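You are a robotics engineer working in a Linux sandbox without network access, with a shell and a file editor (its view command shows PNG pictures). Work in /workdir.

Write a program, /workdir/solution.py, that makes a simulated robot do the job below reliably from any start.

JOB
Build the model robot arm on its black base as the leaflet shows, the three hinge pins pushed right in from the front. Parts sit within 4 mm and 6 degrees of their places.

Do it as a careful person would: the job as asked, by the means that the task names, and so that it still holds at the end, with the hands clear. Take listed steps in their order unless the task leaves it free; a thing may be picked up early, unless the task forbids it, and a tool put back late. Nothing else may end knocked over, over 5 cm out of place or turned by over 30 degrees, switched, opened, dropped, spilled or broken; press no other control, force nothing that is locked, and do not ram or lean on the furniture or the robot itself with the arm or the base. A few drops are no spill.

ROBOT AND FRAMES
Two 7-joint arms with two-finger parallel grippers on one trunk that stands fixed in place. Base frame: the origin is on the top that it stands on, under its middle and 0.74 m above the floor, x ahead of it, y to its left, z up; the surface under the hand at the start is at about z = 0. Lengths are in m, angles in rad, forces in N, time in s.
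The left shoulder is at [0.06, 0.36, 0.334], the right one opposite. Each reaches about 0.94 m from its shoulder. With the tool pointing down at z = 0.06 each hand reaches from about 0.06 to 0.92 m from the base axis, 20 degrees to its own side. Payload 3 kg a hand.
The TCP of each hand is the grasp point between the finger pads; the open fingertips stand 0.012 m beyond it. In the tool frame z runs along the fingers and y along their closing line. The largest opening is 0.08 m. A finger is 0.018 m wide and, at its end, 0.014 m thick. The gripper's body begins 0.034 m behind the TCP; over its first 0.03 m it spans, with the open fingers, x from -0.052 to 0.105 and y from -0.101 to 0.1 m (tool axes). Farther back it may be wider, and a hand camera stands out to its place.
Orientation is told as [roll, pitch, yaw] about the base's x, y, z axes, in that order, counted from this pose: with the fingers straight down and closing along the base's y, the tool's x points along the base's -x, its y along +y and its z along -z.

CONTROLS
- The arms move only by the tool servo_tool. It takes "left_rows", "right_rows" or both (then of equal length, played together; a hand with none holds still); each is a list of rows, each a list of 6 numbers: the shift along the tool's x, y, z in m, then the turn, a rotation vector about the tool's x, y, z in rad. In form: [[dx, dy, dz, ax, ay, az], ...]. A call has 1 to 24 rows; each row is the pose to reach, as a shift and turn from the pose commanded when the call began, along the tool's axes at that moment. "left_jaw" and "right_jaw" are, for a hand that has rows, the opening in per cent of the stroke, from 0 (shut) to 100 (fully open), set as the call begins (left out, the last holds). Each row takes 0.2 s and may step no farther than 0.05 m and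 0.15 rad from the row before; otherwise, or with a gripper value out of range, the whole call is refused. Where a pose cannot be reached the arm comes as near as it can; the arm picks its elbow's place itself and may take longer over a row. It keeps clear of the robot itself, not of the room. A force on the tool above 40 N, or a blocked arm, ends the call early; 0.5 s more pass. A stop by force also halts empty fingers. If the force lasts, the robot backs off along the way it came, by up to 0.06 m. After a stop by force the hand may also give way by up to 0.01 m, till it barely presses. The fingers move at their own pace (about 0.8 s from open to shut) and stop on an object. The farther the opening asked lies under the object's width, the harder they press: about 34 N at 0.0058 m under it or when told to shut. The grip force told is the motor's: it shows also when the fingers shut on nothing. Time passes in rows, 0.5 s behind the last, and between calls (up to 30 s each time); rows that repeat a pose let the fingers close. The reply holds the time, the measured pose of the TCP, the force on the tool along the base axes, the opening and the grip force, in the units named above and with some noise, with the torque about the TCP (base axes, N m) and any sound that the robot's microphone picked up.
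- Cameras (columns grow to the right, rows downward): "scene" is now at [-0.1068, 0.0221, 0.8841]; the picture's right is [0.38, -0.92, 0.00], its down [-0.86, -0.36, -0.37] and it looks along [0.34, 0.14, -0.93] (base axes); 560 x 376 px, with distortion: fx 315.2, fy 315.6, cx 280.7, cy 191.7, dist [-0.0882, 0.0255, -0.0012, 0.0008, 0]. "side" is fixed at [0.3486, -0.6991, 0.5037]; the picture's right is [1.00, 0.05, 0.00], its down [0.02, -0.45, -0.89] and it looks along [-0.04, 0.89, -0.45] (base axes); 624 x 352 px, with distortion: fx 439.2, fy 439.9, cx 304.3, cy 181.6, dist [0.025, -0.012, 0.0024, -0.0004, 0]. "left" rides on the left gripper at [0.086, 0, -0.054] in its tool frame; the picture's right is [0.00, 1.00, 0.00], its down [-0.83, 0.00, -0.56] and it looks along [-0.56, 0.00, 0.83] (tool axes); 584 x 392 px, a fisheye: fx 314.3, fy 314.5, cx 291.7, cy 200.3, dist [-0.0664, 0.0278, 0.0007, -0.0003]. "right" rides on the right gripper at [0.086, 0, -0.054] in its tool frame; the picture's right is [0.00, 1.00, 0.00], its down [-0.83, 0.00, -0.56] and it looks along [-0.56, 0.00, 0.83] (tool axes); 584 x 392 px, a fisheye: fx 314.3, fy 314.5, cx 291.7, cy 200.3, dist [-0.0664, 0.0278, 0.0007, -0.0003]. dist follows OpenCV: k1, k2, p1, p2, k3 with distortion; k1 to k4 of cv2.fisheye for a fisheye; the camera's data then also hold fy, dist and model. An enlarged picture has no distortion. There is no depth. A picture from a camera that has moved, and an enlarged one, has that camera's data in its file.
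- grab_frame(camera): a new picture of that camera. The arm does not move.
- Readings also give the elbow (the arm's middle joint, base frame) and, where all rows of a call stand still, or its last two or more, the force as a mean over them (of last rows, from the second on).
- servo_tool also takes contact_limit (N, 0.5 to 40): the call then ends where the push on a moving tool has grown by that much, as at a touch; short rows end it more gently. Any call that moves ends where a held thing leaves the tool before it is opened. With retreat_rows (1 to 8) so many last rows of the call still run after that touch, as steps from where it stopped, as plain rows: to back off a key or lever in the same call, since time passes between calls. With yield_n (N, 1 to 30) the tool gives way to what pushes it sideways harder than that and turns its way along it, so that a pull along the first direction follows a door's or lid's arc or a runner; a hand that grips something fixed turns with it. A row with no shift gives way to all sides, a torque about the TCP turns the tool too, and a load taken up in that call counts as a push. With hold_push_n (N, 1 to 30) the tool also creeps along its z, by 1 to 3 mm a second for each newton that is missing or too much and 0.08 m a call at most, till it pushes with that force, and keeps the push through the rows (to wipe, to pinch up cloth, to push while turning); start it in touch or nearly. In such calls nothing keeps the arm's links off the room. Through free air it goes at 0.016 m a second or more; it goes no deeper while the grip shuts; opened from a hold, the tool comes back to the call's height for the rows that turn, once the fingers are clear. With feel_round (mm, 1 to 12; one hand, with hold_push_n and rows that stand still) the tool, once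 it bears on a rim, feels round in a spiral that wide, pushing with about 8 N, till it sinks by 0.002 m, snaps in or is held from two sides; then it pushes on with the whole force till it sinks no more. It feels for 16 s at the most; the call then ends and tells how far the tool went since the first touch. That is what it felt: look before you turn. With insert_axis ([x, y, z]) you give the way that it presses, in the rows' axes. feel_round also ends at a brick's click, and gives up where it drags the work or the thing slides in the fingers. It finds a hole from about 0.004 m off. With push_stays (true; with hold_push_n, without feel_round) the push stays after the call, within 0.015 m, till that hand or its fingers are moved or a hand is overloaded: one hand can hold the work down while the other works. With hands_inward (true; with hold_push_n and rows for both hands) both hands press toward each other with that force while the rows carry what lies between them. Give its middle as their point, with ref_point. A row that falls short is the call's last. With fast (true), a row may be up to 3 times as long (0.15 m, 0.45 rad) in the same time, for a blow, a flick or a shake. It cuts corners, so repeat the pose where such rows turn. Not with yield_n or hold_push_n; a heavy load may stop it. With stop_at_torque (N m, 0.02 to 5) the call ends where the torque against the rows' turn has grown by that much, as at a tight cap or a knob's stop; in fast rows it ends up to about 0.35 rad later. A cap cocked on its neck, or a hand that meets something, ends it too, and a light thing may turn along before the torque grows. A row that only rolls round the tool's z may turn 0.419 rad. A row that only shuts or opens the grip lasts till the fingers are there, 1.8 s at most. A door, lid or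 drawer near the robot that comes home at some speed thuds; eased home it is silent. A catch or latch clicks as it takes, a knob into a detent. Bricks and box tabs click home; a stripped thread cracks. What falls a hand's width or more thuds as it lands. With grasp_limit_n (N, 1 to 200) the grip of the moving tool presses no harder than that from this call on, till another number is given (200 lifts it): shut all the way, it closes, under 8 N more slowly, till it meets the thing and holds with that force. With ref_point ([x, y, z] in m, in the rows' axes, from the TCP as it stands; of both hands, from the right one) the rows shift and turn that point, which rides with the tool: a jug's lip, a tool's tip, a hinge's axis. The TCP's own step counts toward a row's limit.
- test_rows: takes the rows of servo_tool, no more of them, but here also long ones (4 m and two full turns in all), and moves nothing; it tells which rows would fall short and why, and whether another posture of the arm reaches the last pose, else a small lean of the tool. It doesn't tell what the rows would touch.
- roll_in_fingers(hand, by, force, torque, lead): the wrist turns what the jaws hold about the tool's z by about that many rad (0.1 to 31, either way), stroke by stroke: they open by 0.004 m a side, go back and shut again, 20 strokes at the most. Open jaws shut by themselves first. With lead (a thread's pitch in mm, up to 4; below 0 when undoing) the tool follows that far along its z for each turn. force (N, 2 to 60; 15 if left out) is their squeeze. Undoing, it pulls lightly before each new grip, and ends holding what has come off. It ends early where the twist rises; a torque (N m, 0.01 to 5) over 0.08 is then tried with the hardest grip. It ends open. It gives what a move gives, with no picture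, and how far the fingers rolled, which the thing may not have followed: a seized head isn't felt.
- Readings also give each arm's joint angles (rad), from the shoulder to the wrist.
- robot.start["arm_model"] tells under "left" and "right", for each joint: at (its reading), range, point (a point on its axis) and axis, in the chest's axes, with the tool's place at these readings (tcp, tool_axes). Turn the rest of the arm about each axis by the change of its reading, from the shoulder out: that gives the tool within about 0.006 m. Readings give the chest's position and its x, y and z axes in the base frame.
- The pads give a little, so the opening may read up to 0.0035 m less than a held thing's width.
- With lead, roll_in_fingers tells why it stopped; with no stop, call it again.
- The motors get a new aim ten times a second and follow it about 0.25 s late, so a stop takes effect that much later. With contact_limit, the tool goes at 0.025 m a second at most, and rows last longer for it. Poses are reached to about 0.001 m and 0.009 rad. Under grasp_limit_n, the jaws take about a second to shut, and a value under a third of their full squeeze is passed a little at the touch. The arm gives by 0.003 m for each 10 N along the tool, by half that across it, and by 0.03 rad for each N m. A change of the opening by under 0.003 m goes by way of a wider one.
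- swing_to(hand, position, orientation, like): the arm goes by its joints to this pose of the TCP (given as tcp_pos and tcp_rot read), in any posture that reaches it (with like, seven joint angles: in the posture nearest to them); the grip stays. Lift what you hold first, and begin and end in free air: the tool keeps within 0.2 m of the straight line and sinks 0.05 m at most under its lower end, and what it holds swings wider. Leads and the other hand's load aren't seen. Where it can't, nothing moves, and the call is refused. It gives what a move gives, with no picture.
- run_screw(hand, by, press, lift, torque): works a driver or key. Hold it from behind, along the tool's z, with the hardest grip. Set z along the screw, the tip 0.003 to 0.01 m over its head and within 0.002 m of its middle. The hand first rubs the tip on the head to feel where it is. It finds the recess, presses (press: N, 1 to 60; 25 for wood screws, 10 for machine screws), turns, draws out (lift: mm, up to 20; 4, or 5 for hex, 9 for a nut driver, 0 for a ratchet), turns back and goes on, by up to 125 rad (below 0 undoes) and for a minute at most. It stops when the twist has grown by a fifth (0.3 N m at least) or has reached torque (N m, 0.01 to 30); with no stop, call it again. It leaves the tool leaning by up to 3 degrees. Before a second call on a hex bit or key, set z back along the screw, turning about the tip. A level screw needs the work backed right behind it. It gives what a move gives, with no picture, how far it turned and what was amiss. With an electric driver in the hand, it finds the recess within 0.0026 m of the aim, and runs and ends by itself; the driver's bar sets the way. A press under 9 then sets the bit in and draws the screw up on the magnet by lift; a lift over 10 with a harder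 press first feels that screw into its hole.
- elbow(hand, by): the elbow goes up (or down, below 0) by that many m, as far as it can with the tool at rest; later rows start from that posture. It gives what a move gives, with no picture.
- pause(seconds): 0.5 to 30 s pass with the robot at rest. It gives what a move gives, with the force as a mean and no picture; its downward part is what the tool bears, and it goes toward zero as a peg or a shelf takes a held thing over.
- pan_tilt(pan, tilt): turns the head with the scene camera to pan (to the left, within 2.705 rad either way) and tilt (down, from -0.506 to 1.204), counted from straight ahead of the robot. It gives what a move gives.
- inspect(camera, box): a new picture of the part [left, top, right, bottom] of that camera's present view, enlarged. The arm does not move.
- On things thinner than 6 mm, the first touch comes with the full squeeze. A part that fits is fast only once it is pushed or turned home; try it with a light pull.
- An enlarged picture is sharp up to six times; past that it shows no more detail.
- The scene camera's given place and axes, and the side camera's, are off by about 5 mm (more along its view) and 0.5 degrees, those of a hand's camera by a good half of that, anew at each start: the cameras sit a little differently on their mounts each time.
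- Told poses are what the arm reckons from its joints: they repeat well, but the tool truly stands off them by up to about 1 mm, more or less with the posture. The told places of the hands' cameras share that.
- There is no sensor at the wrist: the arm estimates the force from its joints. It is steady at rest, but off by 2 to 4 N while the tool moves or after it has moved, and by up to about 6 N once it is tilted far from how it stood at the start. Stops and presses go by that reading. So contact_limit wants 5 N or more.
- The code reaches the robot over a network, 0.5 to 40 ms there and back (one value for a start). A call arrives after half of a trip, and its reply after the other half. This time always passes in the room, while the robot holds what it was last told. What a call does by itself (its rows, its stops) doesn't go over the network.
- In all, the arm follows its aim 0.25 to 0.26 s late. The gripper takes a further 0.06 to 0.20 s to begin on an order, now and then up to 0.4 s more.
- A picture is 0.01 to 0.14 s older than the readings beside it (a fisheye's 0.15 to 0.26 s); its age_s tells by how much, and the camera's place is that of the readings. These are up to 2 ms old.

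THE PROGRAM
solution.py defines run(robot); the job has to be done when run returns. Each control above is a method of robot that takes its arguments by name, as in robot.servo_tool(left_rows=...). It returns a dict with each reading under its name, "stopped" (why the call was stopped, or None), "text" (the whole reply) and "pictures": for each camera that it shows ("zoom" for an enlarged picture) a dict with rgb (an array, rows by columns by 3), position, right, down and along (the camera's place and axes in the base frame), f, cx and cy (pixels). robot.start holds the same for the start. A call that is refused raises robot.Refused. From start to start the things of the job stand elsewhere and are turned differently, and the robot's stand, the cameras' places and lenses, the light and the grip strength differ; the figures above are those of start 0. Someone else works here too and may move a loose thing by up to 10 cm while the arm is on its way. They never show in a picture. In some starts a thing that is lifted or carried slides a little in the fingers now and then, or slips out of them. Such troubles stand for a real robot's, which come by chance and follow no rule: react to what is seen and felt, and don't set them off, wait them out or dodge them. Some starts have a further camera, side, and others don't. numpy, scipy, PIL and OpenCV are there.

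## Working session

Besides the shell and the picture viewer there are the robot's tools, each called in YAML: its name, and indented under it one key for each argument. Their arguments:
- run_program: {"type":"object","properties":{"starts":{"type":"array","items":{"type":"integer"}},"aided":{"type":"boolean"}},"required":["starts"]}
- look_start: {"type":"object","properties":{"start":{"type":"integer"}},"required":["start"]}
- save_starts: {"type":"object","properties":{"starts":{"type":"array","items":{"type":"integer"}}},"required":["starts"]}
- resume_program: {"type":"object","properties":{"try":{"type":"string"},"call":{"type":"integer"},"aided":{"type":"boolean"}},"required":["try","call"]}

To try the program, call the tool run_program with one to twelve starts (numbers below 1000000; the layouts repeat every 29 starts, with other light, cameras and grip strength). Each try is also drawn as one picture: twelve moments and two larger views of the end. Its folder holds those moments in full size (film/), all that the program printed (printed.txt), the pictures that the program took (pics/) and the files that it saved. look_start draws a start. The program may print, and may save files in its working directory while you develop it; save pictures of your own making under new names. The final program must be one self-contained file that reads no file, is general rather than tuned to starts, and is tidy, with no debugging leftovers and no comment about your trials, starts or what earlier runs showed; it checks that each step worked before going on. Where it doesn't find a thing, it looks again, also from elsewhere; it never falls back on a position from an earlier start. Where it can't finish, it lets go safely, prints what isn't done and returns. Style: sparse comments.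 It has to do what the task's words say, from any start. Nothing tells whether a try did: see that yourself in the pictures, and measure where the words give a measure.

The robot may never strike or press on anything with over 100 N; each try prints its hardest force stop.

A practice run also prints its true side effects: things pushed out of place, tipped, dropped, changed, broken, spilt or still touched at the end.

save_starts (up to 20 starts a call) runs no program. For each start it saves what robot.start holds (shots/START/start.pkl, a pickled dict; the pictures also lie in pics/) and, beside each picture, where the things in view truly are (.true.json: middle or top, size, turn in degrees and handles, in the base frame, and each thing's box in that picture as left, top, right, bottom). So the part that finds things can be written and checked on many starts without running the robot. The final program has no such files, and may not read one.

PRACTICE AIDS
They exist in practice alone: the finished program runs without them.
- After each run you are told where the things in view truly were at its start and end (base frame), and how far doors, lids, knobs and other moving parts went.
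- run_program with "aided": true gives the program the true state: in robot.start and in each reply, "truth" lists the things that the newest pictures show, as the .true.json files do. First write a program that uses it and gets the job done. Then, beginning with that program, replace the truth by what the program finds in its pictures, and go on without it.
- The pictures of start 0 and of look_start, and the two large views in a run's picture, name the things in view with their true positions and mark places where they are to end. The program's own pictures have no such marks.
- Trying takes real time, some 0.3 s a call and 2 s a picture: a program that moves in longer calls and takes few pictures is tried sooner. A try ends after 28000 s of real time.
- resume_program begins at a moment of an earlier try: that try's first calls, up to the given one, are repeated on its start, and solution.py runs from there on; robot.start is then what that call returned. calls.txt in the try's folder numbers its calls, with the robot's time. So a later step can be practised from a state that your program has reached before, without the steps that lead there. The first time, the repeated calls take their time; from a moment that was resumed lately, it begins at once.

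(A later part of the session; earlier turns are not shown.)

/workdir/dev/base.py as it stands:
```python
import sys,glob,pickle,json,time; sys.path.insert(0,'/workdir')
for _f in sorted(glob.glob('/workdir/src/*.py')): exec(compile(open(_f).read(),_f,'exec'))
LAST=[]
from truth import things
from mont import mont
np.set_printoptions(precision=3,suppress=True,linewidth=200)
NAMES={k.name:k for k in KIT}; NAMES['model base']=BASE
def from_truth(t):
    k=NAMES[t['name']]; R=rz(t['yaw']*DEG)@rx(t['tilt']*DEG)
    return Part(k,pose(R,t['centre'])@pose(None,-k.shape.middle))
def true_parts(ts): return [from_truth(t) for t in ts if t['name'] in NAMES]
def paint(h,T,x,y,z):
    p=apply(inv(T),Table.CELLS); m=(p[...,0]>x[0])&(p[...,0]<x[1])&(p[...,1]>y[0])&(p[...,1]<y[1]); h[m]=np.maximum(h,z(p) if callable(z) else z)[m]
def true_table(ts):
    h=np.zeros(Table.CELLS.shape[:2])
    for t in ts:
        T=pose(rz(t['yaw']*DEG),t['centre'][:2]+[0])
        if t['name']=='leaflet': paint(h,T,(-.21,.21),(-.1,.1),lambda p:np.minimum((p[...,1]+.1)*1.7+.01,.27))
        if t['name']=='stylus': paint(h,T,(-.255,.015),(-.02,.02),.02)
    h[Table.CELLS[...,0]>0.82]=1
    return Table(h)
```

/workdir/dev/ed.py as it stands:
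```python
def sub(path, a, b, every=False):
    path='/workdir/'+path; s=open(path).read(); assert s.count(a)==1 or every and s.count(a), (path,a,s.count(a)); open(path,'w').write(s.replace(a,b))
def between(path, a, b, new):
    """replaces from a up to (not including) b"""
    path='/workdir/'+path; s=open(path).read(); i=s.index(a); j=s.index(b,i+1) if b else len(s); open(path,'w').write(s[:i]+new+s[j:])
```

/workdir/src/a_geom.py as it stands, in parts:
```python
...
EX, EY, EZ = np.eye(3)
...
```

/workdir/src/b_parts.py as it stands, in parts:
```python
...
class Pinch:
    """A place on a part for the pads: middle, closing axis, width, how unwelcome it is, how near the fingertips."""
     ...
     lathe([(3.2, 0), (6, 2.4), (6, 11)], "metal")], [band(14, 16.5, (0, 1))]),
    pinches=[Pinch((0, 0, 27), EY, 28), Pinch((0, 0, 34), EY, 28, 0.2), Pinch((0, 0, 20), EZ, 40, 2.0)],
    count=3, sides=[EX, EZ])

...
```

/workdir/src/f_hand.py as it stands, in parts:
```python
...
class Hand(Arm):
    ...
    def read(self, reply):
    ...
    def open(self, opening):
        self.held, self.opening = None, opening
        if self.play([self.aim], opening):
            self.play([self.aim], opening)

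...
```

```bash
cd /workdir && cat src/j_handler.py
```

```text
# ---------------------------------------------------------------- taking, fitting and checking parts

SLIDES = [(x, z, angle) for angle in (0, -9, 9, -18, 18, -28, 28) for x, z in ((0, 0), (0, 7), (7, 0), (-7, 0), (0, -7))]
SWAYS = [axis * angle * DEG for axis in np.eye(3) for angle in (-4, -2.6, -1.3, 1.3, 2.6, 4)]
OFFSETS = np.array([(0, 0.3), (0, 0.3), (0, 1.2), (1, 0.3), (-1, 0.3), (0, -0.8)]) * MM
NUDGES = np.array([(0, 0), (0, 1.5), (1.5, -1.5), (-3, 0)]) * MM
HOVER, STAGE = 6 * MM, 17 * MM
ON_MODEL = spread(1.5, 1.2)


def corners_of(parts):
    return np.vstack([part.corners for part in parts])


def doubt(guesses, views, step, depthwise):
    """How far a part may be off its host's mouth for all that the views tell; depthwise weighs the way in."""
    part, host = guesses = [Guess(g.shape, g.T, g.prior, g.about) for g in guesses]
    trace(guesses, views, MM, 200)
    way = host.T[:3, :3] @ step.way
    tip = part.T[:3, 3] + way * (part.shape.corners @ (way @ part.T[:3, :3])).max()
    J = np.hstack([lever(tip - part.about), -lever(tip - host.about)])
    along = np.outer(way, way)
    W = block_diag(np.eye(3) - (1 - depthwise) * along, 25 * MM * (np.eye(3) - step.kind.round * along)) @ J
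    return np.sqrt(np.trace(W @ inv(equations(guesses, views, MM)[0])[:12, :12] @ W.T))


class Handler(Planner):
    def approach(self, hand, reach):
        """Brings the hand to the start of a reach, with the other arm out of its way."""
        hand.reach = reach
        self.make_room(hand, self.swept(hand))
        self.travel(hand, reach.trail[0])
        self.assure(hand, [*reach.before, reach.T, *reach.after])
        hand.rest()

    def swept(self, hand, margin=10 * MM):
        return hand.filled(np.vstack([hand.reach.trail[::3], hand.reach.trail[-1]]), hand.gear, margin)

    def assure(self, hand, poses):
        """Makes sure that the robot will let the hand through these poses."""
        if not hand.reaches(poses):
            self.park(self.other(hand), self.swept(hand, 45 * MM))
            if not hand.reaches(poses):
                raise Mishap(f"the {hand.name} arm cannot follow its path")

    def lose(self, part):
        self.parts = [p for p in self.parts if p not in self.with_riders(part)]
        raise Mishap(f"the {part.kind.name} is not where it should be")

    def spot(self, hand, part, reach):
        """Measures a part where it lies."""
        view = self.view(hand.camera, part.corners, [part], FIXED, 12 * MM)
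        guess = fit([Guess(part.kind.shape, part.T, part.prior)], [view], reach)
        note("  spot", guess.score(), guess.seen, twist_to(part.T, guess.T, part.middle) * 1e3, wrong(Part(part.kind, guess.T)))  # dev
        if guess.score() < 0.85 and part.kind is not BASE:
            free = freely(part.kind, part.T, [view], 10 * MM)
            note("  freely", free.score(), free.seen, twist_to(part.T, free.T, part.middle) * 1e3, wrong(Part(part.kind, free.T)))  # dev
            if free.seen > 30 and free.score() > max(guess.score() + 0.08, 0.7):
                guess, part.prior = free, PROPPED
        keep("pick", [guess], [view], hand=hand.T)  # dev
        if guess.refuted():
            self.refuted.append(part)
            self.lose(part)
        part.T = guess.T
        return view

    def examine(self, part):
        """Looks at a part from the side to tell its ends and faces apart."""
        side = unit(np.cross(part.T[:3, 0], EZ))

        def dislike(eye):
            way, view = unit(eye - part.middle), self.planned_view(eye, part.corners, [part])
            seen, whole = (len(Edges(view.picture, part.kind.shape, part.T, MM, hiders).local) for hiders in (view.hiders, ()))
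            return 6 * (abs(way @ side) - 0.7) ** 2 + 6 * (way[2] - 0.7) ** 2 + 5 * (1 - seen / whole)

        hand, part.examined = self.observer(self.hands, part.middle, dislike), True
        if hand:
            view = self.spot(hand, part, 8 * MM)
            guesses = [fit([Guess(part.kind.shape, part.T @ twin, part.prior)], [view], 4 * MM, 1500) for twin in part.kind.twins]
            note("  twins", [(round(g.score(), 2), round(g.score(lambda e: e.rim >= 0), 2)) for g in guesses])  # dev
            keep("twins", [max(guesses, key=Guess.support)], [view], hand=hand.T)  # dev
            part.T = max(guesses, key=lambda guess: guess.score() + guess.score(lambda e: e.rim >= 0)).T

    def pick(self, transfer):
        """Takes the part and tells so, unless it lies so differently that a new plan is called for."""
        hand, reach, part, planned = transfer.hand, transfer.take, transfer.part, transfer.part.T
        hand.open(reach.opening)
        self.approach(hand, reach)
        self.spot(hand, part, 8 * MM)
        if apart(part.T, planned, 4, 5):
            hand.back_out()
            return False
        near = blend(reach.before[0], reach.T, 0.35)
        hand.way_out = [part.T @ inv(planned) @ reach.before[0]]
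        hand.move(hand.way_out[0], part.T @ inv(planned) @ near, step=8 * MM)
        hand.rest()
        self.spot(hand, part, 4 * MM)
        change = part.T @ inv(planned)
        hand.settle(change @ near, unit((reach.before[0] - reach.T)[:3, 3]))
        hand.move(change @ reach.T, step=4 * MM, contact_limit=10)
        hand.shut(part, transfer.grip)
        part.outward, hand.way_out = UP, [change @ T for T in reach.after]
        (self.slide if part.kind is BASE else Hand.back_out)(hand)
        return hand.held

    def slide(self, hand):
        """Moves the base, too heavy for a safe grip, low over the table; small circles ease the turn where it drags."""
        base, (end, above) = hand.held, hand.way_out
        self.slides += 1
        for _ in range(4):
            start, goal = (at_height(T, end[2, 3] + 8 * MM) for T in (hand.aim, end))
            n = int(np.dot(gap(start, goal), (0.8 / MM, 1 / DEG))) + 5
            rows = np.arange(n + 12)
            circles = 8 * MM * np.minimum(np.minimum(rows, rows[::-1]) / 5, 1)[:, None] * (rz(rows / 2) @ EX)
            if not hand.play([shifted(blend(start, goal, min(row / n, 1)), circles[row]) for row in rows]) or not hand.holds:
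                break
        hand.play(straight(hand.T, at_height(hand.T, end[2, 3]), 1.5 * MM), contact_limit=12)
        hand.way_out = [hand.aim @ inv(end) @ above]
        hand.open(STROKE / 1.5)
        base.T = at_height(pose(rz(heading(base.T)), base.T[:3, 3]), 0)
        hand.back_out()
        self.spot(hand, base, 20 * MM)

    def swaying(self, part):
        """A guess at a part of the model, which rocks in its joints, and the poses that it may have rocked to."""
        if part.kind is BASE:
            return Guess(BASE.shape, part.T, spread([2, 2, 0.7], [0.3, 0.3, 1.5])), []
        foot = apply(self.base.T, 50 * MM * EZ)
        sway = lever(part.middle - foot)[:, 3:] * 2 * DEG
        return (Guess(part.kind.shape, part.T, inv(inv(spread(1, 1)) + sway @ sway.T)),
                [twisted(part.T, np.r_[0, 0, 0, self.base.T[:3, :3] @ angles], foot) for angles in SWAYS])

    def snap(self, hand, cameras, parts, border=8 * MM):
        """Views of the part in the hand and, if there is one, of its host."""
        if not hand.holds:
            raise Mishap(f"the {hand.held.kind.name} has left the fingers")
        return [self.view(camera, corners_of(parts), parts, HAND_CAMERA if camera is hand.camera else OTHER_CAMERA, border)
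                for camera in cameras]

    def measure(self, hand, parts, views, least=0.72):
        """Fits the held part, which may have slid in the fingers, and its host to the views."""
        part, *hosts = parts
        axes, pads = hand.T[:3, :3], apply(hand.T, PAD_MIDDLE * EZ)
        held = (Guess(part.kind.shape, part.T, spread([1.5, 0.4, 1.5], [0.6, 2.5, 0.6], axes), pads),
                [twisted(part.T, np.r_[axes @ (x, 0, z) * MM, axes[:, 1] * angle * DEG], pads) for x, z, angle in SLIDES[1:]])
        guesses, alternatives = zip(held, *map(self.swaying, hosts))
        guesses = refit(guesses, views, alternatives, (least, 0.8))
        note("  align", [(round(g.score(), 2), g.seen) for g in guesses], "held", np.kron(np.eye(2), axes.T) @ twist_to(part.T, guesses[0].T, pads) * 1e3, "host", hosts and twist_to(hosts[0].T, guesses[1].T, hosts[0].middle) * 1e3, wrong(*[Part(p.kind, g.T) for p, g in zip(parts, guesses)]))  # dev
        keep("align " + part.kind.name, *LAST, hand=hand.T)  # dev
        return guesses

    def accept(self, hand, parts, guesses):
        if any(guess.refuted(0.5) for guess in guesses):
            raise Mishap(f"the {hand.held.kind.name} or its seat does not look as it should")
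        for part, guess in zip(parts, guesses):
            self.shift(part, guess.T)
        hand.grip = Grip(inv(hand.held.T) @ hand.T, hand.grip.width, hand.grip.cost)

    def sits_as_planned(self, transfer):
        hand, parts = transfer.hand, [transfer.hand.held]
        self.accept(hand, parts, self.measure(hand, parts, self.snap(hand, [hand.camera], parts, 18 * MM), np.inf))
        return not apart(hand.grip.T, transfer.grip.T, 3.5, 4)

    def second_opinion(self, hands, parts, rate, reserved=()):
        """A view of a part and its host from where it leaves least doubt, as rate tells; none if no hand gets there."""
        points = corners_of(parts)
        hand = self.observer(hands, (points.min(0) + points.max(0)) / 2,
                             lambda eye: 3 / MM * rate([self.planned_view(eye, points, parts)]), reserved)
        return [self.view(hand.camera, points, parts, OTHER_CAMERA)] if hand else []

    def align(self, hand, step, looks):
        """Measures the held part against its host with its own camera, and with the other from where it helps most."""
        parts = [hand.held, self.host(step)]
        views = self.snap(hand, [hand.camera], parts)
        guesses = self.measure(hand, parts, views)
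        for look in range(2):
            if look < looks or doubt(guesses, views, step, 0.3) > 0.65 * MM:
                views += self.second_opinion([self.other(hand)], parts, lambda more: doubt(guesses, views + more, step, 0.3),
                                             [self.swept(hand)])
                guesses = self.measure(hand, parts, views)
        note("  doubt", doubt(guesses, views, step, 0.3) / MM)  # dev
        self.accept(hand, parts, guesses)

    def seat_pose(self, hand, step, short):
        """The tool's pose that has the held part that far short of its place."""
        return shifted(step.kind.nearest(self.goal(step), hand.held.T) @ hand.grip.T, -short * self.way(step))

    def short(self, part, step):
        return (self.goal(step)[:3, 3] - part.T[:3, 3]) @ self.way(step)

    def across(self, step):
        return self.host(step).T[:3, :3] @ np.eye(3)[step.way == 0].T

    def remeasure(self, hand, parts):
        hand.rest()
        self.accept(hand, parts, self.measure(hand, parts, self.snap(hand, self.cameras(parts), parts)))

    def push_home(self, hand, step):
        """Slides the held part in, by stages where the model could be pushed over; tells whether it got home."""
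        parts, way, stalls = [hand.held, self.host(step)], self.way(step), 0
        while stalls < len(NUDGES):
            before, rest = self.short(hand.held, step), self.goal(step)
            travel = STAGE if step.level and before > STAGE + 3 * MM else before + 1.5 * MM
            hand.play(straight(hand.aim, shifted(hand.aim, travel * way), 2.5 * MM), contact_limit=5 + stalls)
            if step.level or stalls or not hand.holds:
                self.remeasure(hand, parts)
            now, given = self.short(hand.held, step), (self.goal(step) - rest)[:3, 3] @ way
            note("  short", now * 1e3, "given", given * 1e3, "push", hand.force @ way, wrong(*parts))  # dev
            if now < (3 if step.level or stalls else 1.2) * MM:
                return True
            at_mouth = now > step.depth - 3 * MM
            if at_mouth or now > before - 1.5 * MM or given > 7 * MM:
                ease = self.across(step) @ NUDGES[stalls] * step.level - (max(given, 0) + 2 * MM) * way
                hand.move(shifted(hand.aim, ease), step=2.5 * MM)
                self.shift(parts[1], shifted(parts[1].T, -max(given, 0) * way))
                self.remeasure(hand, parts)
                stalls = len(NUDGES) if at_mouth else stalls + 1
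        hand.move(shifted(hand.aim, (self.short(hand.held, step) - step.depth - HOVER) * way), step=4 * MM)
        return False

    def seat(self, hand, step):
        """Lines the held part up before its seat and slides it in, a little to each side if it will not go."""
        start = hand.aim
        for attempt, offset in enumerate(OFFSETS):
            for _ in range(3):
                hover = self.seat_pose(hand, step, step.depth + HOVER)
                hand.way_out = [hover, start]
                hand.move(hover, step=5 * MM, contact_limit=10)
                hand.rest()
                self.align(hand, step, 1 + (attempt == 1))
                if not apart(hover, self.seat_pose(hand, step, step.depth + HOVER), 4, 4):
                    break
            home = self.seat_pose(hand, step, 0)
            self.assure(hand, [home, home @ inv(hand.reach.T) @ hand.reach.after[0]])
            hand.settle(shifted(self.seat_pose(hand, step, step.depth + 2.5 * MM), self.across(step) @ offset), -self.way(step))
            if self.push_home(hand, step):
                return
        raise Mishap(f"the {step.title} does not go in")

    def release(self, hand):
        hand.way_out = [hand.aim @ inv(hand.reach.T) @ T for T in hand.reach.after]
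        hand.open(hand.reach.opening)
        hand.back_out()

    def insert(self, transfer):
        hand, part, step = transfer.hand, transfer.hand.held, transfer.goal.step
        self.approach(hand, transfer.put)
        if self.sits_as_planned(transfer):
            self.seat(hand, step)
            part.step, part.T, hand.held = step, step.kind.nearest(part.T, self.goal(step)), None
            self.release(hand)
            hand.open(STROKE)
            self.confirm(step)

    def set_down(self, transfer):
        hand, part = transfer.hand, transfer.hand.held
        self.approach(hand, transfer.put)
        if self.sits_as_planned(transfer):
            goal = part.kind.nearest(transfer.goal.T, part.T)
            T = goal @ hand.grip.T
            hand.way_out = [shifted(T, DOWN_TO_TABLE), hand.aim]
            hand.move(hand.way_out[0])
            hand.settle(shifted(T, 7 * MM * EZ), EZ)
            for _ in range(3):
                if hand.T[2, 3] > T[2, 3] + MM:
                    hand.play(straight(hand.aim, shifted(T, -2 * MM * EZ), 1.5 * MM), contact_limit=5)
            part.T, part.prior, part.moves, hand.held = goal, ON_TABLE, part.moves + 1, None
            self.release(hand)
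            self.spot(hand, part, 8 * MM)

    def weigh_up(self, step, views):
        """Measures a fitted part against its host, wherever along its way in it may be."""
        part, host = self.fitted(step), self.host(step)
        for _ in range(2):
            home = step.kind.nearest(self.goal(step), part.T)
            own = (Guess(step.kind.shape, shifted(home, -self.way(step) * self.short(part, step)), ON_MODEL),
                   [part.T] + [shifted(home, -self.way(step) * s) for s in np.arange(0, step.depth, 5 * MM)])
            guesses, alternatives = zip(own, self.swaying(host))
            guesses = refit(guesses, views, alternatives, (np.inf, 0.8))
            if guesses[1].refuted(0.5):
                break
            self.shift(host, guesses[1].T)
        if not any(guess.refuted(0.5) for guess in guesses):
            self.shift(part, guesses[0].T)
        keep("after " + step.title, *LAST)  # dev
        note("  check", step.title, [(round(g.score(), 2), g.seen) for g in guesses], "doubt", doubt(guesses, views, step, 1) / MM, "rel", twist_to(step.place, step.kind.nearest(inv(host.T) @ part.T, step.place), step.place[:3, 3]) * 1e3, wrong(part, host))  # dev
        return guesses

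    def sits(self, step, shift, angle):
        return not apart(step.kind.nearest(self.fitted(step).T, self.goal(step)), self.goal(step), shift, angle)

    def look_over(self, step):
        """Finds out how a fitted part sits; if the cameras leave doubt where they are, one goes to a better place."""
        parts = [self.fitted(step), self.host(step)]
        views = [self.view(camera, corners_of(parts), parts, OTHER_CAMERA) for camera in self.cameras(parts)]
        guesses = self.weigh_up(step, views) if views else [Guess(step.kind.shape, parts[0].T, ON_MODEL), self.swaying(parts[1])[0]]
        if views and any(guess.refuted() for guess in guesses):
            views = []
        if doubt(guesses, views, step, 1) > MM or not self.sits(step, 2.5, 5):
            views += self.second_opinion(self.hands, parts, lambda more: doubt(guesses, views + more, step, 1))
            if views:
                own, host = self.weigh_up(step, views)
                if host.refuted(0.5):
                    raise Mishap("the model is not where it was")
                if own.refuted(0.5):
                    self.lose(parts[0])

    def poke(self, transfer, beyond, force):
        """Takes closed fingers along a reach, and on beyond it till they push with that force."""
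        hand, reach = transfer.hand, transfer.put
        hand.open(0.0)
        self.approach(hand, reach)
        hand.way_out = reach.before[::-1]
        hand.move(*reach.before[1:], reach.T, step=4 * MM, contact_limit=8)
        hand.play(straight(hand.aim, shifted(reach.T, beyond), 1.2 * MM), contact_limit=force)
        hand.move(reach.T, step=3 * MM)
        hand.back_out()
        hand.open(STROKE)

    def press(self, step):
        """Pushes a part the rest of its way with closed fingers."""
        part, way = self.fitted(step), self.way(step)
        travel = self.short(part, step) + 10 * MM
        outer = next((p for p in self.with_riders(part)[::-1] if self.way(p.step) @ way > 0.9))
        heel = outer.T[:3, 3] + way * (((outer.corners - outer.T[:3, 3]) @ way).min() - 3 * MM)
        spot = Part(DOT, pose(swing_between(EZ, -way), heel))
        transfers = cheapest([(0, [(Visit(space, spot, -10 * MM * way, False, POKES),)])
                              for space in self.spaces(self.standing(), None)], 9)[1]
        part.presses += 1
        note("PRESS", step.title, self.short(part, step) * 1e3, transfers and (transfers[0].hand.name, transfers[0].put.T[:3, 2], transfers[0].put.cost))  # dev
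        if transfers:
            self.poke(transfers[0], travel * way, 4 + part.presses)

    def confirm(self, step):
        """Checks a fitted part, presses it home if it stands short, and has it fitted anew if it sits wrong."""
        part, slack = self.fitted(step), 1.6 if step.kind is FOREARM else 1.0
        self.look_over(step)
        while step.level and part.presses < 4 and self.short(part, step) > (slack + 0.4 * part.presses) * MM:
            self.press(step)
            self.look_over(step)
        if not self.sits(step, 3.5, 6) and self.with_riders(part) == [part]:
            note("UNFIT", step.title)  # dev
            part.step, part.outward = None, -self.way(step) * (step.depth + HOVER)
```

```bash
cd /workdir && cat src/f_hand.py && cat dev/sim.py dev/hooks.py dev/exp_drop.py
```

```text
# ---------------------------------------------------------------- hands and cameras

MOUNT = pose(np.array([[0, 1, 0], [-0.8279, 0, -0.5609], [-0.5609, 0, 0.8279]]).T, (0.086, 0, -0.054))


class Mishap(Exception):
    """Something did not go as planned; the step starts again from what is there now."""


def camera_pose(data):
    R = Rotation.from_matrix(np.array([data["right"], data["down"], data["along"]]).T).as_matrix()
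    return pose(R, data["position"])


class Camera:
    """told is the pose that the robot reports; told @ fix is where the camera really sits."""

    def __init__(self, robot, name):
        self.robot, self.name, self.lens = robot, name, robot.start["pictures"][name]
        self.size = np.array(self.lens["rgb"].shape[1::-1])
        self.told, self.fix = camera_pose(self.lens), np.eye(4)

    @property
    def eye(self):
        return (self.told @ self.fix)[:3, 3]

    def turn(self, pan, tilt):
        self.robot.pan_tilt(pan=pan, tilt=tilt)

    def pixels(self, points):
        lens, v = self.lens, apply(inv(self.told @ self.fix), points)
        side = np.hypot(v[:, 0], v[:, 1]) + 1e-9
        angle, k = np.arctan2(side, v[:, 2]), lens["dist"]
        if lens.get("model") == "fisheye":
            r = angle * np.polyval([*k[::-1], 1], angle ** 2)
        else:
            r = np.tan(np.minimum(angle, 1.0))
            r *= 1 + k[0] * r ** 2 + k[1] * r ** 4
        return lens["f"] * v[:, :2] * (r / side)[:, None] + (lens["cx"], lens["cy"])

    def shows(self, points):
        uv = self.pixels(points)
        return ((uv > 0) & (uv < self.size)).all(1)

    def enlarged(self, middle, half):
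        half = np.clip(half, self.size.min() / 12, self.size / 2 - 1)
        middle = np.clip(middle, half + 0.5, self.size - half - 0.5)
        reply = self.robot.inspect(camera=self.name, box=np.r_[middle - half, middle + half].tolist())
        data = reply["pictures"]["zoom"]
        self.told = camera_pose(data)
        return Picture(data["rgb"], self.told @ self.fix, data["f"], (data["cx"], data["cy"]))

    def zoom(self, points, border):
        """An enlarged picture of the place where the points are."""
        uv = self.pixels(points).clip(0, self.size)
        border *= self.lens["f"] / norm(points.mean(0) - self.eye)
        return self.enlarged((uv.min(0) + uv.max(0)) / 2, np.ptp(uv, axis=0) / 2 + border)

    def overview(self, low, high, pixel=0.8 * MM):
        """Enlarged pictures of the table from low to high, joined as if the camera looked straight down."""
        self.told = camera_pose(self.robot.grab_frame(camera=self.name)["pictures"][self.name])
        width, height = ((np.array(high) - low) / pixel).astype(int)
        whole = Picture(np.zeros((height, width, 3), np.float32), pose(rx(np.pi), self.eye), self.eye[2] / pixel,
                        (self.eye[:2] - (low[0], high[1])) * (1, -1) / pixel)
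        whole.blind = np.ones((height, width), bool)
        ground = self.pixels(whole.ground(np.mgrid[:width:25, :height:25].reshape(2, -1).T))
        tiles = (4, 4) if self.name == "scene" else (3, 2)
        half = self.size / tiles / 2
        for index in np.ndindex(*tiles):
            middle = (2 * np.array(index) + 1) * half
            if (abs(ground - middle) < half).all(1).any():
                tile = self.enlarged(middle, 1.06 * half)
                warp = tile.matrix @ inv(whole.matrix)
                rgba = cv2.warpPerspective(np.dstack([tile.rgb, np.full_like(tile.rgb[..., 0], 255)]), warp, (width, height),
                                           flags=cv2.INTER_LINEAR | cv2.WARP_INVERSE_MAP)
                fresh, shared = (rgba[..., 3] == 255) & whole.blind, (rgba[..., 3] == 255) & ~whole.blind
                gain = np.median((whole.rgb[shared] + 1) / (rgba[shared, :3] + 1.0), axis=0) if shared.sum() > 99 else 1
                whole.rgb[fresh], whole.blind[fresh] = rgba[fresh, :3] * gain, False
        whole.rgb *= 130 / np.median(whole.rgb[~whole.blind, 1])
        return whole


class Hand(Arm):
    def __init__(self, robot, name):
        super().__init__(robot.start, name)
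        self.robot, self.camera = robot, Camera(robot, name)
        self.held = self.grip = None
        self.opening, self.way_out, self.wake, self.reach = STROKE, [], [], None
        self.read(robot.start)
        self.aim = self.T

    def read(self, reply):
        name = self.name
        self.T = pose(Rotation.from_euler("xyz", reply[name + "_tcp_rot"]).as_matrix() @ FINGERS_DOWN,
                      reply[name + "_tcp_pos"])
        self.q, self.width = np.array(reply[name + "_joint angles"]), reply[name + "_grip_width"]
        self.force = np.array(reply.get(name + "_mean force", reply[name + "_contact_force"]))
        self.camera.told = self.T @ MOUNT
        if self.held:
            self.held.T = self.T @ inv(self.grip.T)
        return reply["stopped"]

    @property
    def gear(self):
        balls = hand_balls(self.width, self.side)
        return np.vstack([balls, load_balls(self.held.kind.shape, inv(self.grip.T))]) if self.held else balls

    def rows(self, poses):
        steps = inv(self.aim) @ np.array(poses)
        return {self.name + "_rows": np.c_[steps[:, :3, 3], rotvec(steps[:, :3, :3])].tolist()}

    def reaches(self, poses):
        return "fall short" not in self.robot.test_rows(**self.rows(poses))["text"]

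    def play(self, poses, opening=None, **options):
        """Moves through poses, one a row; returns why it was stopped, if it was."""
        if opening is not None:
            options[self.name + "_jaw"] = float(np.clip(100 * opening / STROKE, 0, 100))
        for k in range(0, len(poses), 24):
            reply = self.robot.servo_tool(**self.rows(poses[k:k + 24]), **options)
            stopped = self.read(reply) or ("out of reach" if "out of reach" in reply["text"] else None)
            note("play", self.name, len(poses[k:k + 24]), options, "err", twist_to(poses[k:k + 24][-1], self.T, self.T[:3, 3]) * 1e3, "F", self.force, "M", reply[self.name + "_wrist_torque"], "w", self.width, stopped or "", odd(reply))  # dev
            self.aim = self.T if stopped else poses[k:k + 24][-1]
            if stopped:
                return stopped
        return None

    def move(self, *poses, step=20 * MM, **options):
        stopped = self.play(through([self.aim, *poses], step)[1:], **options)
        if stopped:
            raise Mishap(f"the {self.name} hand did not get through: {stopped}")

    def settle(self, T, away):
        """Comes to T by a last step long enough for the motors to take it in full."""
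        self.move(twisted(T, np.r_[2.4 * MM * away, 0.024 * away], T[:3, 3]), T, step=12 * MM)

    def rest(self):
        self.read(self.robot.pause(seconds=0.5))

    def open(self, opening):
        self.held, self.opening = None, opening
        if self.play([self.aim], opening):
            self.play([self.aim], opening)

    def shut(self, part, grip):
        self.play([self.aim], 0.0)
        self.held, self.grip = part, grip
        if not self.holds:
            raise Mishap(f"the {part.kind.name} is not in the grip")

    @property
    def holds(self):
        return self.held is not None and -5 * MM < self.width - self.grip.width < 4 * MM

    def back_out(self):
        """Returns to free air from a tight place."""
        poses, self.way_out = self.way_out, []
        if poses:
            self.move(*poses, step=10 * MM)
        self.reach = None

    def stands_at(self, q):
        off = norm(np.subtract(*self.balls(np.array([self.q, q]), self.gear)[0]), axis=1)
        return off.max() < 60 * MM and off[len(self.radii):].max() < 10 * MM

    def swing(self, q, halvings=3):
        T, self.wake = self.tool(q), [self.q] + self.wake[:9]
        angles = Rotation.from_matrix(T[:3, :3] @ FINGERS_DOWN).as_euler("xyz")
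        try:
            reply = self.robot.swing_to(hand=self.name, position=T[:3, 3].tolist(), orientation=angles.tolist(),
                                        like=q.tolist())
        except self.robot.Refused:
            note("halved", halvings, self.name, self.q.round(3).tolist(), q.round(3).tolist())  # dev
            if not halvings:
                raise
            for via in ((self.q + q) / 2, q):
                self.swing(via, halvings - 1)
            return
        stopped = self.read(reply)
        self.aim = self.T if stopped else T
        note("swing", self.name, "t", reply["time"], "dq", (self.q - q).round(2), "err", twist_to(T, self.T, self.T[:3, 3]) * 1e3, stopped or "")  # dev
        if stopped:
            raise Mishap(f"the {self.name} arm was stopped: {stopped}")
"""offline rehearsal of the planner on true layouts"""
exec(open('/workdir/dev/sv.py').read())
import os
def setup(s):
    d=pickle.load(open(f'/workdir/shots/{s}/start.pkl','rb')); ts=things(s)
    class R: start=d
    j=Planner(R)
    for h in j.hands: h.q=PARKED.copy()
    if os.path.exists(f'/workdir/dev/map{s}.pkl'):
        h,ps=pickle.load(open(f'/workdir/dev/map{s}.pkl','rb')); j.parts=[Part(NAMES[n],T) for n,T in ps]
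    else:
        j.parts=true_parts(ts); h=np.zeros(Table.CELLS.shape[:2]); x,y=Table.CELLS[...,0],Table.CELLS[...,1]
        pins=[p for p in j.parts if p.kind is PIN]; mid=sorted(pins,key=lambda p:p.middle[1])[1]
        j.parts.append(Part(PIN_REST,mid.T@inv(at(0,25.6,14,LEVEL))))
        for t in ts:
            T=pose(rz(t['yaw']*DEG),t['centre'][:2]+[0])
            if t['name']=='leaflet': paint(h,T,(-.21,.21),(-.1,.1),lambda p:np.clip((p[...,1]+.105)*1.9,.06,.27)); paint(h,T,(-.22,.22),(.1,.4),.27)
            if t['name']=='stylus': j.parts.append(Part(RACK,T@at(-122))); paint(h,T,(.2,.7),(.05,.3),.27); paint(h,T,(.13,.7),(-.13,.05),.04)
        edge=max(p.middle[1] for p in j.parts)+.15; h[y>edge]=.14; h[(y>edge+.06)&(x>.34)]=.48
        h[x>.785]=1.5; h[(x<-.08)&(h==0)]=.016
        for c,r in (((0,.36),.1),((0,-.36),.1),((-.03,0),.07)): h[(np.hypot(x-c[0],y-c[1])<r)&(h==0)]=.016
    j.table=Table(h); return j
ln=lambda T:np.arccos(np.clip(-T[2,2],-1,1))/DEG
SH=[]
def note(*a):
    if a[0]=='  plan': SH.append(a[2])
def run(s):
    j=setup(s); B=j.base; t0=time.time()
    line=f'{s:2d} {B.T[0,3]:.2f},{B.T[1,3]:.2f},{heading(B.T)/DEG:4.0f} '
    for n in range(40):
        if not j.undone(): break
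        tr=j.plan(); st=j.undone()[0]
        if not tr:
            line+=f' !!{st.title}'; part=j.loose(st.kind)[0]; part.T=j.goal(st); part.step=st; continue
        line+=''.join(f' <shy{x:.0f}>' for x in SH[-1:] if x<12); SH.clear()
        t=tr[0]; c=t.grip.cost+t.take.cost+t.put.cost-.8
        if t.goal.step: line+=f' {c:.1f}'; t.part.step=st
        else:
            line+=f' [{t.part.kind.name[:5]} {c:.1f}'+(f' {twist_to(t.part.T,j.siting[1],t.part.T[:3,3])[[0,1,5]]*[1e3,1e3,1/DEG]}'.replace('  ',' ') if t.part.kind is BASE else '')+']'; t.part.moves+=1
        t.part.T=j.siting[1] if t.part.kind is BASE else t.goal.T
    print(line,f'{time.time()-t0:.0f}s',flush=True)
if __name__=='__main__' and 'sim.py' in sys.argv[0]:
    for s in map(int,sys.argv[1:]): run(s)
import pickle, time
np.set_printoptions(precision=2, suppress=True, linewidth=250)
LAST = []
_T0 = time.process_time(); _N = [0]; _W0 = time.time(); _TRUTH = [[]]
def note(*a):
    with open("log.txt", "a") as f: print(f"{time.process_time()-_T0:3.0f}/{(time.time()-_W0)/60:.1f}", *[f"{x:.3f}" if isinstance(x, float) else str(x).replace("\n", "") for x in a], file=f)
def keep(tag, guesses, views, **more):
    _N[0] += 1
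    names = {id(k.shape): k.name for k in KIT}
    rec = dict(tag=tag, guesses=[(names.get(id(g.shape)), g.start, g.T, g.prior, g.about) for g in guesses], more=more,
               views=[dict(rgb=cv2.imencode(".jpg", v.picture.rgb, [1, 97])[1], start=v.start, T=v.picture.T, f=v.picture.f, centre=v.picture.centre, prior=v.prior,
                           hiders=[(names.get(id(s), getattr(s, "width", None)), T) for s, T in v.hiders]) for v in views])
    with open("looks.pkl", "ab") as f: pickle.dump(rec, f)
    note("  kept", _N[0] - 1, tag)
_S = [0]
def keep_survey(job, sights):
    _S[0] += 1
    if _S[0] == 1: pickle.dump((heights(sights, job.parts, 0.06), [(p.kind.name, p.T) for p in job.parts]), open("map.pkl", "wb"))
    out = [dict(name=s.camera.name, rgb=cv2.imencode(".jpg", s.picture.rgb.clip(0, 255).round().astype(np.uint8), [1, 95])[1], blind=np.packbits(s.picture.blind), T=s.picture.T, f=s.picture.f, centre=s.picture.centre) for s in sights]
    pickle.dump(dict(pics=out, parts=[(p.kind.name, p.T) for p in job.parts]), open(f"survey{_S[0]}.pkl", "wb"))
    note("survey", _S[0], len(sights), "lacking", [k.name for k in job.lacking()])
def wrong(*parts):
    e = []
    for p in parts:
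        c = [np.array(t["centre"]) - p.middle for t in _TRUTH[0][:18] if t["name"].endswith(p.kind.name)]
        if not c: return ""
        e.append(min(c, key=np.linalg.norm) * 1e3)
    return "wrong %s" % np.round(e[0] - sum(e[1:]), 1)
def odd(reply):
    usual = ("stops so far", "time", "left_", "right_", "chest", "head", "left joints", "right joints", "stopped")
    return [l for l in reply["text"].splitlines() if not l.startswith(usual)] or ""
def dev_resume(robot):
    if "left" not in robot.start.get("pictures", {}):
        robot.start["pictures"] = {n: robot.grab_frame(camera=n)["pictures"][n] for n in ("left", "right", "scene")}
class Recorder:
    def __init__(self, robot):
        self.robot, self.Refused, self.start = robot, robot.Refused, robot.start
        self.save("start", {}, robot.start)
    def save(self, name, args, reply):
        if isinstance(reply, dict):
            reply = dict(reply, pictures={k: {a: b for a, b in v.items() if a != "rgb"} for k, v in (reply.get("pictures") or {}).items()})
        with open("calls.pkl", "ab") as f: pickle.dump((name, args, reply), f)
    def __getattr__(self, name):
        def call(**args):
            if time.time() - _W0 > 70 * 60: note("WALL CAP"); raise SystemExit
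            try: reply = getattr(self.robot, name)(**args)
            except self.Refused as e: self.save(name, args, str(e)); raise
            if reply.get("truth"): _TRUTH[0] = reply["truth"] + _TRUTH[0][:40]
            self.save(name, args, reply); return reply
        return call
def finale(job):
    import resource
    note("END rss", resource.getrusage(resource.RUSAGE_SELF).ru_maxrss // 1024, "began", time.strftime("%H:%M", time.gmtime(_W0)))
    pickle.dump([(p.kind.name, p.step and p.step.title, p.T) for p in job.parts], open("end.pkl", "wb"))
_rng = np.random.default_rng(int(time.time() * 1e6) % 2**32)
_CHANCE = 0.27
_pick, _back_out, _swing = Handler.pick, Hand.back_out, Hand.swing
_DROPPED = []
def _let_fall(hand):
    held, hand.doom = hand.held, None
    note("INJECT drop", held.kind.name, hand.T[:3, 3])
    _DROPPED.append(held.kind)
    hand.play([hand.aim], min(hand.width + 14 * MM, STROKE)); hand.play([hand.aim], 0.0)
    raise Mishap("dropped on purpose")
def pick(self, transfer):
    kind = transfer.part.kind
    transfer.hand.doom = kind is not BASE and kind not in _DROPPED and len(_DROPPED) < 5 and _rng.random() < _CHANCE and _rng.choice(["lift", "swing"], p=[.6, .4])
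    return _pick(self, transfer)
def back_out(self):
    _back_out(self)
    if self.held and getattr(self, "doom", None) == "lift": _let_fall(self)
def swing(self, q, halvings=3):
    if self.held and getattr(self, "doom", None) == "swing":
        f = _rng.uniform(.15, .7); _swing(self, self.q + f * (q - self.q)); _let_fall(self)
    _swing(self, q, halvings)
Handler.pick, Hand.back_out, Hand.swing = pick, back_out, swing
```

```bash
cd /workdir && cat src/d_body.py && cat build.py && cat dev/sv.py
```

```text
# ---------------------------------------------------------------- the robot's own build

UPPER_ARM, FORE_ARM, WRIST_TO_TCP = np.array([[0.0825, 0, 0.316], [-0.0825, 0, 0.384], [-0.088, 0, 0.207]])
FINGERS_DOWN = np.diag([-1.0, 1.0, -1.0])
STROKE = 80 * MM

# balls (x, y, z, radius in mm) that cover each link of the right arm; the left arm is its mirror image
LINKS = (
    ((0, 0, -170, 58), (0, -5, -115, 58), (0, -30, -60, 58), (0, -35, 0, 58), (0, -72, 0, 57)),
    ((0, 35, 0, 58), (0, 72, 0, 57), (0, 30, 60, 58), (0, 5, 115, 58), (0, 0, 170, 57)),
    ((0, 0, 215, 57), (25, 15, 262, 57), (82, 28, 316, 54), (82, 58, 316, 52), (55, 35, 290, 54)),
    ((0, -28, 0, 54), (0, -58, 0, 52), (-35, -32, 35, 54), (-75, -8, 70, 56), (-82, 0, 115, 56)),
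    ((0, 0, -220, 56), (0, 40, -185, 42), (0, 72, -150, 32), (0, 85, -110, 28), (0, 88, -70, 30), (0, 80, -25, 40),
     (0, 78, 0, 50), (0, 40, 0, 50)),
    ((0, -8, 0, 50), (-45, 0, -5, 48), (-88, 0, -38, 46), (-88, 0, 0, 48), (-88, 0, 45, 46)),
    ((0, 0, -135, 48),),
)
FOOT = ((0, 0, 105, 62), (0, 0, 50, 72), (-50, 0, 75, 66), (-100, 0, 60, 62), (-10, 62, 15, 34), (-10, -62, 15, 34),
        (-65, 58, 15, 34), (-65, -58, 15, 34), (-120, 50, 15, 34), (-120, -50, 15, 34), (40, 30, 10, 36),
        (40, -30, 10, 36), (12, 0, 111, 88))
MAST = ([(0, 0, 20, 62), (0, 0, 65, 40)] + [(x, 0, 95, 36) for x in range(-120, 61, 36)]
        + [(-0.3 * h, 0, 100 + h, 45) for h in range(30, 331, 50)] + [(-100, 0, z, 55) for z in range(480, 900, 70)]
        + [(-110, 0, 890, 90)])
MAST_FOOT = [(solid, np.eye(4)) for solid in (box((-150, 74), 27, (84, 106)), lathe([(51, 0), (51, 85)]))]
HAND_BALLS = ([(0, y, -52, 27) for y in range(-84, 85, 28)] + [(0, y, -80, 36) for y in range(-74, 75, 37)]
              + [(93, 0, -66, 26), (58, 0, -84, 20), (-38, 0, -64, 28), (0, -58, -122, 38), (0, 72, -120, 32),
                 (0, 0, -115, 46)])
FINGER_BALLS = ((0, 7, 4, 14), (0, 9, -12, 15), (0, 12, -27, 17))
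HAND_SOLIDS = [
    Solid([(x * s, y * t, z) for x, y, z in ((18, 99, -34), (23, 101, -45), (31, 101, -75), (31, 98, -100))
           for s in (-1, 1) for t in (-1, 1)]),
    box((-53, -20), 16, (-82, -46)), box((76, 106), 14, (-84, -48)),
    prism([(20, -102), (20, -84), (80, -64), (90, -82)], 1, (-14, 14)), lathe([(45, -135), (45, -100)])]
FINGER = [(x * s, y, z) for x, z, ys in ((9, 12, (0, 14)), (10.5, -20, (0, 23)), (10.5, -34, (0, 23)))
          for y in ys for s in (-1, 1)]
HAND_SKIN = np.vstack([s.skin(12 * MM) for s in HAND_SOLIDS])
FINGER_SKIN = Solid(FINGER).skin(6 * MM)
FINGER_CORNERS = np.vstack([np.array(FINGER[:4]) * MM, FINGER_SKIN[::6]])
MIRROR = np.array([1, -1, 1])


def both_fingers(points, width):
    points = points + [0, width / 2, 0]
    return np.vstack([points, points * MIRROR])


def hand_skin(width):
    return np.vstack([both_fingers(FINGER_SKIN, width), HAND_SKIN])


def hand_corners(width):
    return np.vstack([both_fingers(FINGER_CORNERS, width), HAND_SKIN[::8]]
                     + [solid.corners for solid in HAND_SOLIDS[:3]])


def hand_shape(width):
    fingers = both_fingers((np.array(FINGER) * [1.1, 1.05, 1] + [0, -0.5, 0.8]) * MM, width).reshape(2, -1, 3) / MM
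    shape = Hider(HAND_SOLIDS[:2] + [Solid(f) for f in fingers])
    shape.width = width  # dev
    return shape


def hand_balls(width, side):
    body, finger = np.array(HAND_BALLS) * MM, np.array(FINGER_BALLS) * MM
    fingers = np.c_[both_fingers(finger[:, :3], width), np.tile(finger[:, 3], 2)]
    return np.vstack([body * [1, side, 1, 1], fingers])


def carried(poses, points):
    return points @ np.swapaxes(poses[..., :3, :3], -1, -2) + poses[..., None, :3, 3]


class Arm:
    """The kinematics of one arm; joint angles come in arrays of one posture a row."""

    def __init__(self, start, name):
        model = start["arm_model"][name]
        self.name, self.shunned = name, []
        self.low, self.high = np.array(model["range"]).T
        self.shoulder = np.array(model["point"][0]) + start["chest position"]
        self.side = np.sign(model["axis"][0][2])
        self.signs = np.where(np.arange(7) % 2, 1, self.side)
        self.links = [np.array(link) * MM * [1, self.side, 1, 1] for link in LINKS]
        self.radii = np.concatenate([link[:, 3] for link in self.links])
        self.owner = np.concatenate([[k] * len(link) for k, link in enumerate(self.links)])
        self.foot = np.array(FOOT) * MM + [*self.shoulder[:2], 0, 0]
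        self.column = np.vstack([self.foot, [[*self.shoulder - h * EZ, 70 * MM] for h in (0, 0.055, 0.11, 0.17)]])

    def frames(self, q):
        q = np.atleast_2d(q) * self.signs
        R = [rz(q[:, 0])]
        for i in range(1, 7):
            R.append(R[-1] @ (ry if i % 2 else rz)(q[:, i]))
        shoulder = np.broadcast_to(self.shoulder, (len(q), 3))
        elbow = shoulder + R[2] @ UPPER_ARM
        wrist = elbow + R[3] @ FORE_ARM
        T = np.zeros((len(q), 7, 4, 4))
        T[..., :3, :3], T[..., 3, 3] = np.stack(R, 1), 1
        T[..., :3, 3] = np.stack([shoulder] * 3 + [elbow, wrist, wrist, wrist + R[5] @ WRIST_TO_TCP], 1)
        return T

    def tool(self, q):
        return self.frames(q)[0, 6]

    def balls(self, q, gear):
        """Middles (postures, balls) and radii of the balls of the arm and of the gear on its tool."""
        frames = self.frames(q)
        middles = [carried(frames[:, k], link[:, :3]) for k, link in enumerate(self.links)]
        return np.concatenate(middles + [carried(frames[:, 6], gear[:, :3])], 1), np.r_[self.radii, gear[:, 3]]

    def filled(self, q, gear, margin=10 * MM):
        middles, radii = self.balls(q, gear)
        return np.vstack([np.c_[middles.reshape(-1, 3), np.tile(radii + margin, len(middles))], self.foot])

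    def slack(self, q):
        return np.minimum(q - self.low, self.high - q).min(-1)

    def solve(self, poses, samples=48):
        """Postures that put the tool at the poses, for many angles of the last joint, and the pose each is for."""
        poses = np.reshape(poses, (-1, 4, 4))
        index = np.repeat(np.arange(len(poses)), samples)
        q7 = np.tile(np.linspace(self.low[6] + 0.1, self.high[6] - 0.1, samples), len(poses)) * self.side
        R6 = poses[index, :3, :3] @ rz(-q7)
        reach = poses[index, :3, 3] - R6 @ WRIST_TO_TCP - self.shoulder
        a, b = norm(UPPER_ARM), norm(FORE_ARM)
        cos4 = (dot(reach, reach) - a * a - b * b) / (2 * a * b)
        q4 = (np.arccos(np.clip(cos4, -1, 1)) + np.arctan2(UPPER_ARM[0], UPPER_ARM[2])
              - np.arctan2(FORE_ARM[0], FORE_ARM[2]))
        in4, in6 = ry(-q4) @ UPPER_ARM + FORE_ARM, np.einsum("nji,nj->ni", R6, reach)
        sin5 = -in6[:, 1] / in4[:, 0]
        ok = (abs(cos4) < 0.985) & (abs(sin5) < 1)
        q7, R6, q4, in4, in6, q5 = q7[ok], R6[ok], q4[ok], in4[ok], in6[ok], np.arcsin(sin5[ok])
        found = []
        for q5 in (q5, np.copysign(np.pi, q5) - q5):
            q6 = np.arctan2(in4[:, 0] * np.cos(q5), in4[:, 2]) - np.arctan2(in6[:, 0], in6[:, 2])
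            q6 = (q6 + 1.8) % (2 * np.pi) - 1.8
            R3 = R6 @ ry(-q6) @ rz(-q5) @ ry(-q4)
            for s in (1, -1):
                q1, q3 = np.arctan2(s * R3[:, 1, 2], s * R3[:, 0, 2]), np.arctan2(s * R3[:, 2, 1], -s * R3[:, 2, 0])
                found.append(np.c_[q1, s * np.arccos(np.clip(R3[:, 2, 2], -1, 1)), q3, q4, q5, q6, q7] * self.signs)
        q = np.vstack(found)
        inside = self.slack(q) > 0.06
        return q[inside], np.tile(index[ok], 4)[inside]

    def jacobian(self, frames):
        axes = np.where((np.arange(7) % 2)[:, None], frames[..., :3, 1], frames[..., :3, 2]) * self.signs[:, None]
        return np.concatenate([np.cross(axes, frames[:, 6:, :3, 3] - frames[..., :3, 3]), axes], 2).swapaxes(1, 2)

    def follow(self, q, poses):
        """The postures that rows through these poses lead to, and whether they get there with ease."""
        q, trail, ok = np.atleast_2d(q), [], True
        for T in poses:
            before = q
            for _ in range(2):
                frames = self.frames(q)
                error = np.c_[T[:3, 3] - frames[:, 6, :3, 3], rotvec(T[:3, :3] @ frames[:, 6, :3, :3].swapaxes(1, 2))]
                J = self.jacobian(frames)
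                q = q + (np.linalg.solve(J @ J.swapaxes(1, 2) + 1e-5 * np.eye(6), error[..., None]) * J).sum(1)
            ok = ok & (abs(error).max(1) < 0.006) & (abs(q - before).max(1) < 0.3) & (self.slack(q) > 0.05)
            trail.append(q)
        return np.stack(trail, 1), ok

    def nimbleness(self, q):
        """Small near postures from which the tool cannot move every way."""
        J = self.jacobian(self.frames(q)) * np.array([1, 1, 1, 0.3, 0.3, 0.3])[:, None]
        return np.linalg.svd(J, compute_uv=False)[:, -1]
import glob,sys
dev=len(sys.argv)>1
text=''.join(open(f).read() for f in sorted(glob.glob('/workdir/src/*.py')))
if dev: text+='\n\n'+open('/workdir/dev/hooks.py').read()+''.join(open(f).read() for f in sys.argv[2:])
else: text=''.join(l for l in text.splitlines(True) if not l.rstrip().endswith('# dev'))
compile(text,'solution.py','exec'); open('/workdir/solution.py','w').write(text); print(len(text.splitlines()),'lines')
exec(open('/workdir/dev/base.py').read())
def survey(s):
    d=pickle.load(open(sorted(glob.glob(f'/workdir/runs/02[23]_start{s}/survey.pkl'))[-1],'rb')); out=[]
    for p in d['pics']:
        rgb=cv2.imdecode(p['rgb'],1); P=Picture(rgb,p['T'],p['f'],p['centre']); P.blind=np.unpackbits(p['blind'])[:rgb.shape[0]*rgb.shape[1]].reshape(rgb.shape[:2])>0
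        P.name,P.q=p['name'],p['q']; out.append(P)
    return d['start'],out
def note(*a):
    if VERB: print(*[f"{x:.2f}" if isinstance(x,(float,np.floating)) else x for x in a])
VERB=0
class FakeCam:
    def __init__(s,name,T): s.name,s.told,s.fix=name,T,np.eye(4)
def overview(st,P):
    arms=[Arm(st,n) for n in('left','right')]; balls=[np.array(MAST)[:-7]*MM]; solids=[]
    for a,q in zip(arms,P.q):
        own=a.name==P.name
        balls.append(a.filled(q,hand_balls(.08,a.side)[:0 if own else None],0))
        if own: solids=[apply(a.tool(q),s.corners) for s in hand_shape(.08).solids]
    return Overview(FakeCam(P.name,P.T),P,np.vstack(balls),solids)
def err(part,truth):
    c=[t for t in truth if t.kind is part.kind]
    if not c: return 0,0
    t=min(c,key=lambda t:np.linalg.norm(t.middle-part.middle))
    return np.linalg.norm(t.middle-part.middle)*1e3,gap(part.kind.nearest(part.T,t.T),t.T)[1]/DEG
def map_image(h,parts):
    im=cv2.applyColorMap((np.sqrt(np.minimum(h,.5)/.5)*255).astype(np.uint8),cv2.COLORMAP_TURBO)
    for so,T in placed(parts): fill(im,np.c_[Table.index(*apply(T,so.corners).T[:2])][:,::-1].astype(float),(255,255,255))
    return im[::-1,::-1]
def sights_of(run,n):
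    d=pickle.load(open(f'/workdir/runs/{run}/survey{n}.pkl','rb')); out=[]
    for p in d['pics']:
        rgb=cv2.imdecode(p['rgb'],1); P=Picture(rgb.astype(np.float32),p['T'],p['f'],p['centre']); P.blind=np.unpackbits(p['blind'])[:rgb.shape[0]*rgb.shape[1]].reshape(rgb.shape[:2])>0
        out.append(Overview(FakeCam(p['name'],P.T),P,[],[]))
    return out,[Part(NAMES[k],T) for k,T in d['parts']]
```

```bash
cd /workdir && export OMP_NUM_THREADS=1 OPENBLAS_NUM_THREADS=1 && cp -r src /tmp/src_035 && cat dev/base.py | head -30 && (time timeout 500 python dev/sim.py 11) 2>&1 | tail -5
cat > /tmp/e1.py <<'E'
exec(open('/workdir/dev/ed.py').read())
sub('src/b_parts.py','''Pinch((0, 0, 34), EY, 28, 0.2), Pinch((0, 0, 20), EZ, 40, 2.0)],
    count=3''','''Pinch((0, 0, 34), EY, 28, 0.2), Pinch((0, 0, 37), EY, 28, 1.0, 3.0),
             Pinch((0, 0, 20), EZ, 40, 2.0)],
    count=3''')
E
python /tmp/e1.py && (time timeout 500 python dev/sim.py 11) 2>&1 | tail -5
```

```text
import sys,glob,pickle,json,time; sys.path.insert(0,'/workdir')
for _f in sorted(glob.glob('/workdir/src/*.py')): exec(compile(open(_f).read(),_f,'exec'))
LAST=[]
from truth import things
from mont import mont
np.set_printoptions(precision=3,suppress=True,linewidth=200)
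NAMES={k.name:k for k in KIT}; NAMES['model base']=BASE
def from_truth(t):
    k=NAMES[t['name']]; R=rz(t['yaw']*DEG)@rx(t['tilt']*DEG)
    return Part(k,pose(R,t['centre'])@pose(None,-k.shape.middle))
def true_parts(ts): return [from_truth(t) for t in ts if t['name'] in NAMES]
def paint(h,T,x,y,z):
    p=apply(inv(T),Table.CELLS); m=(p[...,0]>x[0])&(p[...,0]<x[1])&(p[...,1]>y[0])&(p[...,1]<y[1]); h[m]=np.maximum(h,z(p) if callable(z) else z)[m]
def true_table(ts):
    h=np.zeros(Table.CELLS.shape[:2])
    for t in ts:
        T=pose(rz(t['yaw']*DEG),t['centre'][:2]+[0])
        if t['name']=='leaflet': paint(h,T,(-.21,.21),(-.1,.1),lambda p:np.minimum((p[...,1]+.1)*1.7+.01,.27))
        if t['name']=='stylus': paint(h,T,(-.255,.015),(-.02,.02),.02)
    h[Table.CELLS[...,0]>0.82]=1
    return Table(h)
11 0.34,0.08, -81  1.7 0.9 0.5 1.2 -0.1 1.3 1.2 -0.3 <shy-4> 1.2 -0.2 -0.3 1.1 -0.4 -0.6 36s

real	0m37.053s
user	0m36.794s
sys	0m0.098s
11 0.34,0.08, -81  1.7 0.9 0.5 1.2 -0.1 1.3 1.2 -0.3 <shy4> 3.3 -0.2 -0.3 1.1 -0.4 -0.6 32s

real	0m33.495s
user	0m33.123s
sys	0m0.136s
```

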